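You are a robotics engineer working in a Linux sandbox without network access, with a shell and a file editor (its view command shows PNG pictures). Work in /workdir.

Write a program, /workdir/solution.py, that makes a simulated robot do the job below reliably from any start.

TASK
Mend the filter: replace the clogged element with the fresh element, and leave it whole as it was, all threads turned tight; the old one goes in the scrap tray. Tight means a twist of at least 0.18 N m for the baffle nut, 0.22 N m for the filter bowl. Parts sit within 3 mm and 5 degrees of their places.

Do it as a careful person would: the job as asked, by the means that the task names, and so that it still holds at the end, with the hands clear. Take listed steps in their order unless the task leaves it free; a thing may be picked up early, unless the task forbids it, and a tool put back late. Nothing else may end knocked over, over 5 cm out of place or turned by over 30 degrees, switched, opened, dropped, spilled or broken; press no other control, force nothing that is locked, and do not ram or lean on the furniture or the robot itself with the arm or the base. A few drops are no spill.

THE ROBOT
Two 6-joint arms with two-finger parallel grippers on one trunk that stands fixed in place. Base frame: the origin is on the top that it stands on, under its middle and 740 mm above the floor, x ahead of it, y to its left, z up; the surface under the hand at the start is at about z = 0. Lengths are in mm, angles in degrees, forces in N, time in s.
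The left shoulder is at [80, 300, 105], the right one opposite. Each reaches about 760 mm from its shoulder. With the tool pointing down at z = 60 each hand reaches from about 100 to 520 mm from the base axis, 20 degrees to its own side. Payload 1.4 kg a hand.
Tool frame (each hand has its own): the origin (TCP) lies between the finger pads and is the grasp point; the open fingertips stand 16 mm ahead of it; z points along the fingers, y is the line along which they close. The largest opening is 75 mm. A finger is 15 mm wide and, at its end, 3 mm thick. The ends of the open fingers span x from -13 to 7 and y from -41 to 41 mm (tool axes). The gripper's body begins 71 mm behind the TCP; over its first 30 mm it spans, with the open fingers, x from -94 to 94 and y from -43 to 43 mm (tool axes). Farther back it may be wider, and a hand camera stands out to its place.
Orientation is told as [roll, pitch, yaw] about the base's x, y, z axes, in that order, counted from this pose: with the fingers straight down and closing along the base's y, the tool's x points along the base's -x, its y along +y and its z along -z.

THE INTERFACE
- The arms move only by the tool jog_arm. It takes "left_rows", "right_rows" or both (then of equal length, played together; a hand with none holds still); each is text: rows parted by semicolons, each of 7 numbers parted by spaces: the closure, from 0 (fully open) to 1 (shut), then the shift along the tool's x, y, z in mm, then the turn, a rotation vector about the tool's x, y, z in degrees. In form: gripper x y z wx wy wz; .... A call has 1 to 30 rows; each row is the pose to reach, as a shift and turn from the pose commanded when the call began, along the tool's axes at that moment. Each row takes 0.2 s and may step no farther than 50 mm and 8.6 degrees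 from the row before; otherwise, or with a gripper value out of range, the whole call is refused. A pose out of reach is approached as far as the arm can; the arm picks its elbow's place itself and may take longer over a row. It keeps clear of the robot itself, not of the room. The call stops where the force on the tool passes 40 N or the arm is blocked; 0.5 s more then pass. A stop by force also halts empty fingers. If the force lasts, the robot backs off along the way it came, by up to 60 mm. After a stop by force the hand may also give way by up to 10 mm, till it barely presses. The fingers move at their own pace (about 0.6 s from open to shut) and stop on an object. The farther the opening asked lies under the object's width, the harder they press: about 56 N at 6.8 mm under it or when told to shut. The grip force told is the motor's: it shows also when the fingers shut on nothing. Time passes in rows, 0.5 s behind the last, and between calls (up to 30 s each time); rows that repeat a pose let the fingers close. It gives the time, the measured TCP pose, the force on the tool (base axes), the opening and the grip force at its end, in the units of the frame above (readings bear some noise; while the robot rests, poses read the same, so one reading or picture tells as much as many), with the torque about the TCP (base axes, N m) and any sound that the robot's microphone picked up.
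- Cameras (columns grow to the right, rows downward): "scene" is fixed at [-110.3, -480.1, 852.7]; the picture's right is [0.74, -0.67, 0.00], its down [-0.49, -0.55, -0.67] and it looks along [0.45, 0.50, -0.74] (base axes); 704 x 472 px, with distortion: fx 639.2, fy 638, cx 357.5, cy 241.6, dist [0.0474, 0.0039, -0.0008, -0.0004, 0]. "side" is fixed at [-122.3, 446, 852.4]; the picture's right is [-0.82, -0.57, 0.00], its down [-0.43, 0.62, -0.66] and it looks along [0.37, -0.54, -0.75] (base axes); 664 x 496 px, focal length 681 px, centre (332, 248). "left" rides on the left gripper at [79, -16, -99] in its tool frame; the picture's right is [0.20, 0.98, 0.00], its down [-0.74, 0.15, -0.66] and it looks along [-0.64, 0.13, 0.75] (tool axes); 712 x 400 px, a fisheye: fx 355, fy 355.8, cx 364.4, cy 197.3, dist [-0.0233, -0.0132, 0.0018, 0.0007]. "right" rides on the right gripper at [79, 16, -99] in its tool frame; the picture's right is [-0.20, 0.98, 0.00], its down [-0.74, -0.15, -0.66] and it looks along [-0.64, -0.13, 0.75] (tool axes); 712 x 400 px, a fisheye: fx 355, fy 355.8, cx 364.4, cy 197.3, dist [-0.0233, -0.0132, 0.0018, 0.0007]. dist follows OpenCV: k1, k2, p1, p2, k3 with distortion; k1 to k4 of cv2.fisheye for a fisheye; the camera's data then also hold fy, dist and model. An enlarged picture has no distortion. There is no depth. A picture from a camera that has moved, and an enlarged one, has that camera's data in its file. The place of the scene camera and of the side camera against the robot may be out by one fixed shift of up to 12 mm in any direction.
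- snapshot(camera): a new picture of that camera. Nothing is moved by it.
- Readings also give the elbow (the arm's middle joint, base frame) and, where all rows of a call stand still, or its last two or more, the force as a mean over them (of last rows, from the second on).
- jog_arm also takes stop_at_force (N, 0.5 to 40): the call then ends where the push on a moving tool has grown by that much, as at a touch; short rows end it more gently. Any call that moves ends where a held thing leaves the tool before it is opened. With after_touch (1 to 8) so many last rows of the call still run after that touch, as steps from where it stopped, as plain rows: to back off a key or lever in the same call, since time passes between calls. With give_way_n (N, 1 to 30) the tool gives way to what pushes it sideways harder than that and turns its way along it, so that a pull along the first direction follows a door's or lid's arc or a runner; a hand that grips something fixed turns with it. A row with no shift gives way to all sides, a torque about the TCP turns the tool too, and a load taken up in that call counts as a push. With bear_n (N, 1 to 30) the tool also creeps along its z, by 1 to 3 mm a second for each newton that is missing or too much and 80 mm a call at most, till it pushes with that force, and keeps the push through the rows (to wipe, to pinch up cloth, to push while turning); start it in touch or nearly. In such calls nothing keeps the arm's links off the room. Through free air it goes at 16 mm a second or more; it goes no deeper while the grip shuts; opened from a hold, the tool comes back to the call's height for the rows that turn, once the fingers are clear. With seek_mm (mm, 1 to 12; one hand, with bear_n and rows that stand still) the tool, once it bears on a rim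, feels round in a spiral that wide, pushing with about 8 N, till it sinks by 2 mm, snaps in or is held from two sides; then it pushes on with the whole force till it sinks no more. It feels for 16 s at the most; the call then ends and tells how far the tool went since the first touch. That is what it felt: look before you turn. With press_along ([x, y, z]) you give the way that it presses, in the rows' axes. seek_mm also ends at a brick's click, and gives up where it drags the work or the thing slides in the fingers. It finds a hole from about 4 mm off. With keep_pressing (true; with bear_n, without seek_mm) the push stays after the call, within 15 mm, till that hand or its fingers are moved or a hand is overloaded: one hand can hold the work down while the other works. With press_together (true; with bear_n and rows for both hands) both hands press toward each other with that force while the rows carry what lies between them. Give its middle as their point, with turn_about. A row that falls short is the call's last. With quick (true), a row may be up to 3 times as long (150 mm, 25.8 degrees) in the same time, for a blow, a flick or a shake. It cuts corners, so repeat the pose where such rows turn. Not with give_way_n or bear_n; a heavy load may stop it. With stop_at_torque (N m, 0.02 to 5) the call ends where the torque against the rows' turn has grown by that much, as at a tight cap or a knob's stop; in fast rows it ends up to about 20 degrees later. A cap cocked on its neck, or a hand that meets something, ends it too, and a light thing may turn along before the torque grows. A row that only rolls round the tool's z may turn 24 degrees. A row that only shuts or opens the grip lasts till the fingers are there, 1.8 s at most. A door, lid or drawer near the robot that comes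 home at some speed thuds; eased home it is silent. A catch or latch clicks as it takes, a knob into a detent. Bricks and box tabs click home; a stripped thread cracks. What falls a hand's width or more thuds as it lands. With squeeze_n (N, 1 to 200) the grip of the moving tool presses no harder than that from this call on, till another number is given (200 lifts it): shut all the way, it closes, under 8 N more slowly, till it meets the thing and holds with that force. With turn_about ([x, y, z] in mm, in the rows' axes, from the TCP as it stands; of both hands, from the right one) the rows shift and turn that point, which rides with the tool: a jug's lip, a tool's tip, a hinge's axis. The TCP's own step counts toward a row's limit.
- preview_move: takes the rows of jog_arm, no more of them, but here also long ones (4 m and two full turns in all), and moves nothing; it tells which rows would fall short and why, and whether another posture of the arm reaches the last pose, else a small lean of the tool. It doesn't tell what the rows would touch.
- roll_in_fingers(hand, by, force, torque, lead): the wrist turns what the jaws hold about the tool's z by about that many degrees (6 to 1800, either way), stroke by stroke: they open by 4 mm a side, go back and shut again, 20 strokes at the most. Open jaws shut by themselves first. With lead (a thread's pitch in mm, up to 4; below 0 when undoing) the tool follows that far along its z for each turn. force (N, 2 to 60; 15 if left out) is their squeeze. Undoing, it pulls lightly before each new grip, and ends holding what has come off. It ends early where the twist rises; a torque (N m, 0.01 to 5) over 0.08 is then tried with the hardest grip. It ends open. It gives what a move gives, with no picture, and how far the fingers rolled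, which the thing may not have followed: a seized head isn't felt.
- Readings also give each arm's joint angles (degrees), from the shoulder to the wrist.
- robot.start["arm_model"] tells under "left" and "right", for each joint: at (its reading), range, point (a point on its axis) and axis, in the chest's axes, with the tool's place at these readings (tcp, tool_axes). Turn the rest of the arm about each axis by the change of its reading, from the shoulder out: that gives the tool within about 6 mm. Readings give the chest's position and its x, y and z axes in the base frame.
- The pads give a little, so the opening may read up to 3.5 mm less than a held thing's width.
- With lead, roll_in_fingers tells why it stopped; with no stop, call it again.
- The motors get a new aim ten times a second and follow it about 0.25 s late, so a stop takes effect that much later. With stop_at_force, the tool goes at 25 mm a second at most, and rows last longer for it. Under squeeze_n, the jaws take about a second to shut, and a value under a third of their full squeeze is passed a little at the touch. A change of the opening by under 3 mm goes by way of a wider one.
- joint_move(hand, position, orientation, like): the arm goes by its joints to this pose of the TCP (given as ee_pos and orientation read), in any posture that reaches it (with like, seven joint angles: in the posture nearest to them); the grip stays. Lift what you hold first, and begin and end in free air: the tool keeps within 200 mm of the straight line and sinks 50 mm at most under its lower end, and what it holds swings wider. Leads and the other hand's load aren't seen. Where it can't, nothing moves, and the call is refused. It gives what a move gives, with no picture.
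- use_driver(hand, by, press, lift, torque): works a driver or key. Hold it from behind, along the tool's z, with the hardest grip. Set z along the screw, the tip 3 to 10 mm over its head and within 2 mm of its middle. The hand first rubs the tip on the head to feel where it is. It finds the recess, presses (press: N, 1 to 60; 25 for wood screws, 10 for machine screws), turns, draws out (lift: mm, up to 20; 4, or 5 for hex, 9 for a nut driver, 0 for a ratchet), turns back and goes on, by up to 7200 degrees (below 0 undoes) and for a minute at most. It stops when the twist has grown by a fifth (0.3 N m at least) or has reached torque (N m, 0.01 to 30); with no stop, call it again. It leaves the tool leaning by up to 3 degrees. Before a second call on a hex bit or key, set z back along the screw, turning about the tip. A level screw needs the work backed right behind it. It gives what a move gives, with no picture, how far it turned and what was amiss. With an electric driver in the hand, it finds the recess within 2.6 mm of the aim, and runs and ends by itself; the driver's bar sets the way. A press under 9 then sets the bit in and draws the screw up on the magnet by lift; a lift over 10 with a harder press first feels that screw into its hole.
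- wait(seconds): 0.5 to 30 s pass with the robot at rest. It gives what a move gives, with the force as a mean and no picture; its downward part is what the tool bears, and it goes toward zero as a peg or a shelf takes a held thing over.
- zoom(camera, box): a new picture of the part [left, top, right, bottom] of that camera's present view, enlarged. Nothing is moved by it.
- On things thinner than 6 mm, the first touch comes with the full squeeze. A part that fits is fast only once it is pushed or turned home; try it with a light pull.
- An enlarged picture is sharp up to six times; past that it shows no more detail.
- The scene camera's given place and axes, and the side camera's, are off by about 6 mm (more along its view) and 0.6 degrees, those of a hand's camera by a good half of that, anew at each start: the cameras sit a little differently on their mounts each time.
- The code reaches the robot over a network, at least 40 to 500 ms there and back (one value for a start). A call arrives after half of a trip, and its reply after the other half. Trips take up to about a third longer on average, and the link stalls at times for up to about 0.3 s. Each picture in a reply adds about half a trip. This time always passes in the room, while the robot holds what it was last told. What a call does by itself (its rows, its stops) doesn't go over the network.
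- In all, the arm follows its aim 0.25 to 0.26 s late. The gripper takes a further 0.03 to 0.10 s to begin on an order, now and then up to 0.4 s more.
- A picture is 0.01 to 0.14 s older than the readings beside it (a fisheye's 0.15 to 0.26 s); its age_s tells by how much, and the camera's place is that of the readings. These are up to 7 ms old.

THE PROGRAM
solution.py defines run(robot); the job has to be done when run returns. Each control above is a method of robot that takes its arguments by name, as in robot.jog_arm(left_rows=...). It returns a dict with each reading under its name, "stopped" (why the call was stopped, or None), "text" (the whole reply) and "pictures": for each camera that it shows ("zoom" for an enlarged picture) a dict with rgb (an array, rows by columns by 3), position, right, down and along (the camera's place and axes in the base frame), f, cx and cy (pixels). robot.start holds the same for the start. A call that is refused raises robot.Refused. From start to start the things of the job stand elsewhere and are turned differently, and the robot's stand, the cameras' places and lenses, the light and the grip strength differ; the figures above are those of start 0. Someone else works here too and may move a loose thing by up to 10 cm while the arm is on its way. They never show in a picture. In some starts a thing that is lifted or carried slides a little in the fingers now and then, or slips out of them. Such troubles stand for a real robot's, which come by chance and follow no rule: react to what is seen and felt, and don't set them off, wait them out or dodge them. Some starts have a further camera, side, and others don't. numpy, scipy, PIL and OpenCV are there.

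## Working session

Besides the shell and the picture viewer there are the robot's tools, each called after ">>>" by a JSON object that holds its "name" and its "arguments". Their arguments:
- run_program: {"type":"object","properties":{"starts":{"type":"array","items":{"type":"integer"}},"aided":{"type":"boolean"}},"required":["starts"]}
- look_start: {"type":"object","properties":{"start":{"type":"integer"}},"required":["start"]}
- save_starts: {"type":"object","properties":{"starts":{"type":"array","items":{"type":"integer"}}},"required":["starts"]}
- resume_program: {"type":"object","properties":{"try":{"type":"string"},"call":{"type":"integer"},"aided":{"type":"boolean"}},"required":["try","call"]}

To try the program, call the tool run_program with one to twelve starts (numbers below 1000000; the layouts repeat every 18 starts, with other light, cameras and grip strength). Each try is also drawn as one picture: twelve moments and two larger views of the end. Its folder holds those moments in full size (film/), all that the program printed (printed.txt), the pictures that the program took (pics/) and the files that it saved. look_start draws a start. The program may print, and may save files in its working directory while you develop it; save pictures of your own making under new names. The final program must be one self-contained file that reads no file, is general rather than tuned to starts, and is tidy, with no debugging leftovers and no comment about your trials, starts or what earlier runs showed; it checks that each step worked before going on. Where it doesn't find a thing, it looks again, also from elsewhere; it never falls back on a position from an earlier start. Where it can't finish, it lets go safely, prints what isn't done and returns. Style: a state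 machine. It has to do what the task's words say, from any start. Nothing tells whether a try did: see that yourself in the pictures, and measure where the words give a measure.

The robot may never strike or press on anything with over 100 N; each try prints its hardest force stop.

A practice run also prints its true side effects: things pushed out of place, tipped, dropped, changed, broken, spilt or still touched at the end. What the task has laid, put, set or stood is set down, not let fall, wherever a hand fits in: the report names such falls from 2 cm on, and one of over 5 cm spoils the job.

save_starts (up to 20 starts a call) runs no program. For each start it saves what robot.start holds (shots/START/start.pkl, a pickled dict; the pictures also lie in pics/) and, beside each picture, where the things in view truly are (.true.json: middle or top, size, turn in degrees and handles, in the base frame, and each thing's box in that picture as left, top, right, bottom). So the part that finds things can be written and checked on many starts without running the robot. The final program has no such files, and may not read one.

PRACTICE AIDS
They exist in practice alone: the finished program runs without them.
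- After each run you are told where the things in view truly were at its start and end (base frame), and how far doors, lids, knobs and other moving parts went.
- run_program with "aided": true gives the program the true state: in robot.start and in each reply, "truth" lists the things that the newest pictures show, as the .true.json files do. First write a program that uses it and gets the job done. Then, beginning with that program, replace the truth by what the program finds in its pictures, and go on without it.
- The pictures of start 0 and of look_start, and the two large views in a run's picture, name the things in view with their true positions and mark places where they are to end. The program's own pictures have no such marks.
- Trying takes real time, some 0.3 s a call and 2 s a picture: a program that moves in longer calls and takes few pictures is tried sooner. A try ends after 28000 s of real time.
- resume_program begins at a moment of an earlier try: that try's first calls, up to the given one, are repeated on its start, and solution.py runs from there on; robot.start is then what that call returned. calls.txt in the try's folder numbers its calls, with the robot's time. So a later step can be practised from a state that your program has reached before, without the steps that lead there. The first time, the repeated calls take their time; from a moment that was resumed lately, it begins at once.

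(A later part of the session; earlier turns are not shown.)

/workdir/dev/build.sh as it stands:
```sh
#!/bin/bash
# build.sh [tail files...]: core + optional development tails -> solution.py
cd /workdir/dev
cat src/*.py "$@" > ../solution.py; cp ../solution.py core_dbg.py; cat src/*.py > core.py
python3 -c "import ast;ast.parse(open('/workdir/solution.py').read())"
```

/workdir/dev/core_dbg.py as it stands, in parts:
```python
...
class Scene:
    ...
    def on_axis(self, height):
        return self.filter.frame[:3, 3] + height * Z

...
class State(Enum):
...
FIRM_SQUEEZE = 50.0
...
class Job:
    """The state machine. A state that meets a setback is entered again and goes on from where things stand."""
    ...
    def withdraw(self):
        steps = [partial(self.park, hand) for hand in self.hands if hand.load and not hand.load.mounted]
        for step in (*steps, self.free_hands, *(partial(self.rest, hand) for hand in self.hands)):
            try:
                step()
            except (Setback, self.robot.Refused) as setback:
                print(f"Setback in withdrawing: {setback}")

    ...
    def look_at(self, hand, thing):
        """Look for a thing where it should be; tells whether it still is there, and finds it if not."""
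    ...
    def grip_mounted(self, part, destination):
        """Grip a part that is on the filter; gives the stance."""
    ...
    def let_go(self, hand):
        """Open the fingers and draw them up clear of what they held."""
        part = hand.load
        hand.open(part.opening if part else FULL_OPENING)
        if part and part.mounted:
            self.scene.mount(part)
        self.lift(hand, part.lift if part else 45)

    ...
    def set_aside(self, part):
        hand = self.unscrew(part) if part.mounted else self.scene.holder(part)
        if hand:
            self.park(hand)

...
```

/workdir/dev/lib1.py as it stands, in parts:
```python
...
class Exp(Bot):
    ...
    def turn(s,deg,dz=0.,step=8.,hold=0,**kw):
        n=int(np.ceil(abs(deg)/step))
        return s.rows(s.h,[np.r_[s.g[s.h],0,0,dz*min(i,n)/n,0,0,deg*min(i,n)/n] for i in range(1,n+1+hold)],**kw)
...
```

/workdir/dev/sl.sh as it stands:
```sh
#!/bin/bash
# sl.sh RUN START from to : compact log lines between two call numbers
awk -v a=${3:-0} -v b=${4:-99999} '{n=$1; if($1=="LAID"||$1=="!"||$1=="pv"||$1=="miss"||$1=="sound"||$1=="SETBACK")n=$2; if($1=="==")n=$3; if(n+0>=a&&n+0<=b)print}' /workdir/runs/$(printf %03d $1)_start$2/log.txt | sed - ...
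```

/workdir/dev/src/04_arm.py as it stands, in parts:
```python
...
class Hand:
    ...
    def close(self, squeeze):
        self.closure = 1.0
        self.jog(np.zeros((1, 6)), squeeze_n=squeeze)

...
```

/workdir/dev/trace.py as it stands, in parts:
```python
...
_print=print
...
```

>>> {"name": "run_program", "arguments": {"starts": [100,101,102,103,104,105,106,107,108,109,110,111]}}

```text
start 100: the program ran to its end; ended at 793 s after 422 calls; force stops 0; side effects: none; picture: runs/037_start100/film.png
truly, at the start (base frame, mm): fresh element middle [174.0, -126.0, 20.0], turned -112.0 degrees; baffle nut middle [230.0, -10.0, 99.0], turned -90.0 degrees; filter bowl middle [230.0, -10.0, 99.0], turned -90.0 degrees; clogged element middle [230.0, -10.0, 70.0], turned -90.0 degrees; scrap tray top [240.0, 210.0, 4.0], turned -90.0 degrees; scrap tray middle [240.0, 210.0, 13.0], turned -90.0 degrees; leaflet middle [470.0, 7.0, 133.0], turned -86.0 degrees
truly, at the end (base frame, mm): fresh element middle [229.0, -10.0, 70.0], turned -108.0 degrees; baffle nut middle [230.0, -10.0, 99.0], turned 11.0 degrees; filter bowl middle [230.0, -10.0, 99.0], turned 24.0 degrees; clogged element middle [245.0, 210.0, 24.0], turned -55.0 degrees; scrap tray top [240.0, 210.0, 4.0], turned -90.0 degrees; scrap tray middle [240.0, 210.0, 13.0], turned -90.0 degrees
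The filter is mended.

start 101: the program ran to its end; ended at 826 s after 424 calls; force stops 0; side effects: none; picture: runs/037_start101/film.png
truly, at the start (base frame, mm): fresh element middle [146.0, -235.0, 20.0], turned -163.0 degrees; baffle nut middle [180.0, -60.0, 99.0], turned -90.0 degrees; filter bowl middle [180.0, -60.0, 99.0], turned -90.0 degrees; clogged element middle [180.0, -60.0, 70.0], turned -90.0 degrees; scrap tray top [190.0, 160.0, 4.0], turned -90.0 degrees; leaflet middle [455.0, -118.0, 133.0], turned -85.0 degrees; scrap tray middle [190.0, 160.0, 13.0], turned -90.0 degrees
truly, at the end (base frame, mm): fresh element middle [180.0, -59.0, 70.0], turned -97.0 degrees; baffle nut middle [180.0, -60.0, 99.0], turned 5.0 degrees; filter bowl middle [180.0, -60.0, 99.0], turned -67.0 degrees; clogged element middle [194.0, 160.0, 24.0], turned -63.0 degrees; scrap tray top [190.0, 160.0, 4.0], turned -90.0 degrees; scrap tray middle [190.0, 160.0, 13.0], turned -90.0 degrees; leaflet middle [455.0, -118.0, 133.0], turned -85.0 degrees
The filter is mended.

start 102: the program ran to its end; ended at 826 s after 414 calls; force stops 0; side effects: none; picture: runs/037_start102/film.png
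truly, at the start (base frame, mm): fresh element middle [168.0, -110.0, 20.0], turned 66.0 degrees; baffle nut middle [230.0, 40.0, 99.0], turned -90.0 degrees; filter bowl middle [230.0, 40.0, 99.0], turned -90.0 degrees; clogged element middle [230.0, 40.0, 70.0], turned -90.0 degrees; scrap tray top [240.0, 260.0, 4.0], turned -90.0 degrees; scrap tray middle [240.0, 260.0, 13.0], turned -90.0 degrees; leaflet middle [492.0, -83.0, 133.0], turned -84.0 degrees
truly, at the end (base frame, mm): fresh element middle [230.0, 40.0, 70.0], turned 70.0 degrees; baffle nut middle [230.0, 40.0, 99.0], turned 5.0 degrees; filter bowl middle [230.0, 40.0, 99.0], turned 96.0 degrees; clogged element middle [246.0, 259.0, 24.0], turned -55.0 degrees; scrap tray top [240.0, 260.0, 4.0], turned -90.0 degrees; scrap tray middle [240.0, 260.0, 13.0], turned -90.0 degrees
The filter is mended.

start 103: the program ran to its end; ended at 998 s after 441 calls; force stops 0; side effects: none; picture: runs/037_start103/film.png
truly, at the start (base frame, mm): fresh element middle [163.0, -80.0, 20.0], turned 19.0 degrees; baffle nut middle [280.0, -110.0, 99.0], turned -90.0 degrees; filter bowl middle [280.0, -110.0, 99.0], turned -90.0 degrees; clogged element middle [280.0, -110.0, 70.0], turned -90.0 degrees; scrap tray top [290.0, 110.0, 4.0], turned -90.0 degrees; scrap tray middle [290.0, 110.0, 13.0], turned -90.0 degrees; leaflet middle [626.0, -180.0, 133.0], turned -84.0 degrees
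truly, at the end (base frame, mm): fresh element middle [280.0, -110.0, 70.0], turned -4.0 degrees; baffle nut middle [280.0, -110.0, 99.0], turned -7.0 degrees; filter bowl middle [280.0, -110.0, 99.0], turned 52.0 degrees; clogged element middle [289.0, 111.0, 24.0], turned -80.0 degrees; scrap tray top [290.0, 110.0, 4.0], turned -90.0 degrees; scrap tray middle [290.0, 110.0, 13.0], turned -90.0 degrees
The filter is mended.

start 104: the program ran to its end; ended at 839 s after 410 calls; force stops 0; side effects: none; picture: runs/037_start104/film.png
truly, at the start (base frame, mm): fresh element middle [355.0, 11.0, 20.0], turned -61.0 degrees; baffle nut middle [280.0, -60.0, 99.0], turned -90.0 degrees; filter bowl middle [280.0, -60.0, 99.0], turned -90.0 degrees; clogged element middle [280.0, -60.0, 70.0], turned -90.0 degrees; scrap tray top [290.0, 160.0, 4.0], turned -90.0 degrees; scrap tray middle [290.0, 160.0, 13.0], turned -90.0 degrees; leaflet middle [536.0, -121.0, 133.0], turned -90.0 degrees
truly, at the end (base frame, mm): fresh element middle [279.0, -60.0, 70.0], turned -20.0 degrees; baffle nut middle [280.0, -60.0, 99.0], turned -5.0 degrees; filter bowl middle [280.0, -60.0, 99.0], turned 53.0 degrees; clogged element middle [300.0, 157.0, 24.0], turned -63.0 degrees; scrap tray top [290.0, 160.0, 4.0], turned -90.0 degrees; scrap tray middle [290.0, 160.0, 13.0], turned -90.0 degrees
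The filter is mended.

start 105: the program ran to its end; ended at 844 s after 469 calls; force stops 0; side effects: none; picture: runs/037_start105/film.png
truly, at the start (base frame, mm): fresh element middle [224.0, -187.0, 20.0], turned -71.0 degrees; baffle nut middle [230.0, -60.0, 99.0], turned -90.0 degrees; filter bowl middle [230.0, -60.0, 99.0], turned -90.0 degrees; clogged element middle [230.0, -60.0, 70.0], turned -90.0 degrees; scrap tray top [240.0, 160.0, 4.0], turned -90.0 degrees; leaflet middle [490.0, -196.0, 133.0], turned -95.0 degrees; scrap tray middle [240.0, 160.0, 13.0], turned -90.0 degrees
truly, at the end (base frame, mm): fresh element middle [229.0, -60.0, 70.0], turned -39.0 degrees; baffle nut middle [230.0, -60.0, 99.0], turned 7.0 degrees; filter bowl middle [230.0, -60.0, 99.0], turned 56.0 degrees; clogged element middle [239.0, 161.0, 24.0], turned -105.0 degrees; scrap tray top [240.0, 160.0, 4.0], turned -90.0 degrees; scrap tray middle [240.0, 160.0, 13.0], turned -90.0 degrees; leaflet middle [490.0, -196.0, 133.0], turned -95.0 degrees
The filter is mended.

start 106: the program ran to its end; ended at 860 s after 409 calls; force stops 0; side effects: none; picture: runs/037_start106/film.png
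truly, at the start (base frame, mm): fresh element middle [397.0, -87.0, 20.0], turned -129.0 degrees; baffle nut middle [280.0, -110.0, 99.0], turned -90.0 degrees; filter bowl middle [280.0, -110.0, 99.0], turned -90.0 degrees; clogged element middle [280.0, -110.0, 70.0], turned -90.0 degrees; scrap tray top [290.0, 110.0, 4.0], turned -90.0 degrees; scrap tray middle [290.0, 110.0, 13.0], turned -90.0 degrees; leaflet middle [591.0, -10.0, 133.0], turned -107.0 degrees
truly, at the end (base frame, mm): fresh element middle [280.0, -109.0, 70.0], turned -121.0 degrees; baffle nut middle [280.0, -110.0, 99.0], turned -8.0 degrees; filter bowl middle [280.0, -110.0, 99.0], turned 49.0 degrees; clogged element middle [290.0, 112.0, 24.0], turned -122.0 degrees; scrap tray top [290.0, 110.0, 4.0], turned -90.0 degrees; scrap tray middle [290.0, 110.0, 13.0], turned -90.0 degrees
The filter is mended.

start 107: the program ran to its end; ended at 881 s after 458 calls; force stops 0; side effects: none; picture: runs/037_start107/film.png
truly, at the start (base frame, mm): fresh element middle [137.0, -254.0, 20.0], turned -75.0 degrees; baffle nut middle [280.0, -60.0, 99.0], turned -90.0 degrees; filter bowl middle [280.0, -60.0, 99.0], turned -90.0 degrees; clogged element middle [280.0, -60.0, 70.0], turned -90.0 degrees; scrap tray top [290.0, 160.0, 4.0], turned -90.0 degrees; scrap tray middle [290.0, 160.0, 13.0], turned -90.0 degrees; leaflet middle [606.0, -99.0, 133.0], turned -96.0 degrees
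truly, at the end (base frame, mm): fresh element middle [279.0, -60.0, 70.0], turned -116.0 degrees; baffle nut middle [280.0, -60.0, 99.0], turned -4.0 degrees; filter bowl middle [280.0, -60.0, 99.0], turned 63.0 degrees; clogged element middle [293.0, 160.0, 24.0], turned -60.0 degrees; scrap tray top [290.0, 160.0, 4.0], turned -90.0 degrees; scrap tray middle [290.0, 160.0, 13.0], turned -90.0 degrees
The filter is mended.

start 108: the program ran to its end; ended at 844 s after 440 calls; force stops 0; side effects: none; picture: runs/037_start108/film.png
truly, at the start (base frame, mm): fresh element middle [205.0, 34.0, 20.0], turned 14.0 degrees; baffle nut middle [280.0, -60.0, 99.0], turned -90.0 degrees; filter bowl middle [280.0, -60.0, 99.0], turned -90.0 degrees; clogged element middle [280.0, -60.0, 70.0], turned -90.0 degrees; scrap tray top [290.0, 160.0, 4.0], turned -90.0 degrees; leaflet middle [521.0, -170.0, 133.0], turned -87.0 degrees; scrap tray middle [290.0, 160.0, 13.0], turned -90.0 degrees
truly, at the end (base frame, mm): fresh element middle [280.0, -61.0, 70.0], turned -55.0 degrees; baffle nut middle [280.0, -60.0, 99.0], turned -11.0 degrees; filter bowl middle [280.0, -60.0, 99.0], turned -1.0 degrees; clogged element middle [288.0, 158.0, 24.0], turned -74.0 degrees; scrap tray top [290.0, 160.0, 4.0], turned -90.0 degrees; scrap tray middle [290.0, 160.0, 13.0], turned -90.0 degrees; leaflet middle [521.0, -170.0, 133.0], turned -87.0 degrees
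The filter is mended.

start 109: the program ran to its end; ended at 865 s after 414 calls; force stops 0; side effects: none; picture: runs/037_start109/film.png
truly, at the start (base frame, mm): fresh element middle [399.0, -196.0, 20.0], turned -103.0 degrees; baffle nut middle [280.0, -110.0, 99.0], turned -90.0 degrees; filter bowl middle [280.0, -110.0, 99.0], turned -90.0 degrees; clogged element middle [280.0, -110.0, 70.0], turned -90.0 degrees; scrap tray top [290.0, 110.0, 4.0], turned -90.0 degrees; scrap tray middle [290.0, 110.0, 13.0], turned -90.0 degrees; leaflet middle [621.0, -136.0, 133.0], turned -86.0 degrees
truly, at the end (base frame, mm): fresh element middle [280.0, -110.0, 70.0], turned -78.0 degrees; baffle nut middle [280.0, -110.0, 99.0], turned -10.0 degrees; filter bowl middle [280.0, -110.0, 99.0], turned 58.0 degrees; clogged element middle [293.0, 114.0, 24.0], turned -69.0 degrees; scrap tray top [290.0, 110.0, 4.0], turned -90.0 degrees; scrap tray middle [290.0, 110.0, 13.0], turned -90.0 degrees
The filter is mended.

start 110: the program ran to its end; ended at 860 s after 435 calls; force stops 0; side effects: none; picture: runs/037_start110/film.png
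truly, at the start (base frame, mm): fresh element middle [59.0, -68.0, 20.0], turned 98.0 degrees; baffle nut middle [180.0, -10.0, 99.0], turned -90.0 degrees; filter bowl middle [180.0, -10.0, 99.0], turned -90.0 degrees; clogged element middle [180.0, -10.0, 70.0], turned -90.0 degrees; scrap tray top [190.0, 210.0, 4.0], turned -90.0 degrees; scrap tray middle [190.0, 210.0, 13.0], turned -90.0 degrees; leaflet middle [391.0, 44.0, 133.0], turned -85.0 degrees
truly, at the end (base frame, mm): fresh element middle [181.0, -10.0, 70.0], turned 46.0 degrees; baffle nut middle [180.0, -10.0, 99.0], turned 2.0 degrees; filter bowl middle [180.0, -10.0, 99.0], turned 51.0 degrees; clogged element middle [193.0, 210.0, 24.0], turned -37.0 degrees; scrap tray top [190.0, 210.0, 4.0], turned -90.0 degrees; scrap tray middle [190.0, 210.0, 13.0], turned -90.0 degrees; leaflet middle [390.0, 44.0, 133.0], turned -85.0 degrees
The filter is mended.

start 111: the program ran to its end; ended at 975 s after 432 calls; force stops 0; side effects: none; picture: runs/037_start111/film.png
truly, at the start (base frame, mm): fresh element middle [197.0, -160.0, 20.0], turned -177.0 degrees; baffle nut middle [280.0, -10.0, 99.0], turned -90.0 degrees; filter bowl middle [280.0, -10.0, 99.0], turned -90.0 degrees; clogged element middle [280.0, -10.0, 70.0], turned -90.0 degrees; scrap tray top [290.0, 210.0, 4.0], turned -90.0 degrees; scrap tray middle [290.0, 210.0, 13.0], turned -90.0 degrees; leaflet middle [478.0, 9.0, 133.0], turned -91.0 degrees
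truly, at the end (base frame, mm): fresh element middle [279.0, -10.0, 70.0], turned -144.0 degrees; baffle nut middle [280.0, -10.0, 99.0], turned 6.0 degrees; filter bowl middle [280.0, -10.0, 99.0], turned 38.0 degrees; clogged element middle [294.0, 210.0, 24.0], turned -59.0 degrees; scrap tray top [290.0, 210.0, 4.0], turned -90.0 degrees; scrap tray middle [290.0, 210.0, 13.0], turned -90.0 degrees
The filter is mended.
```

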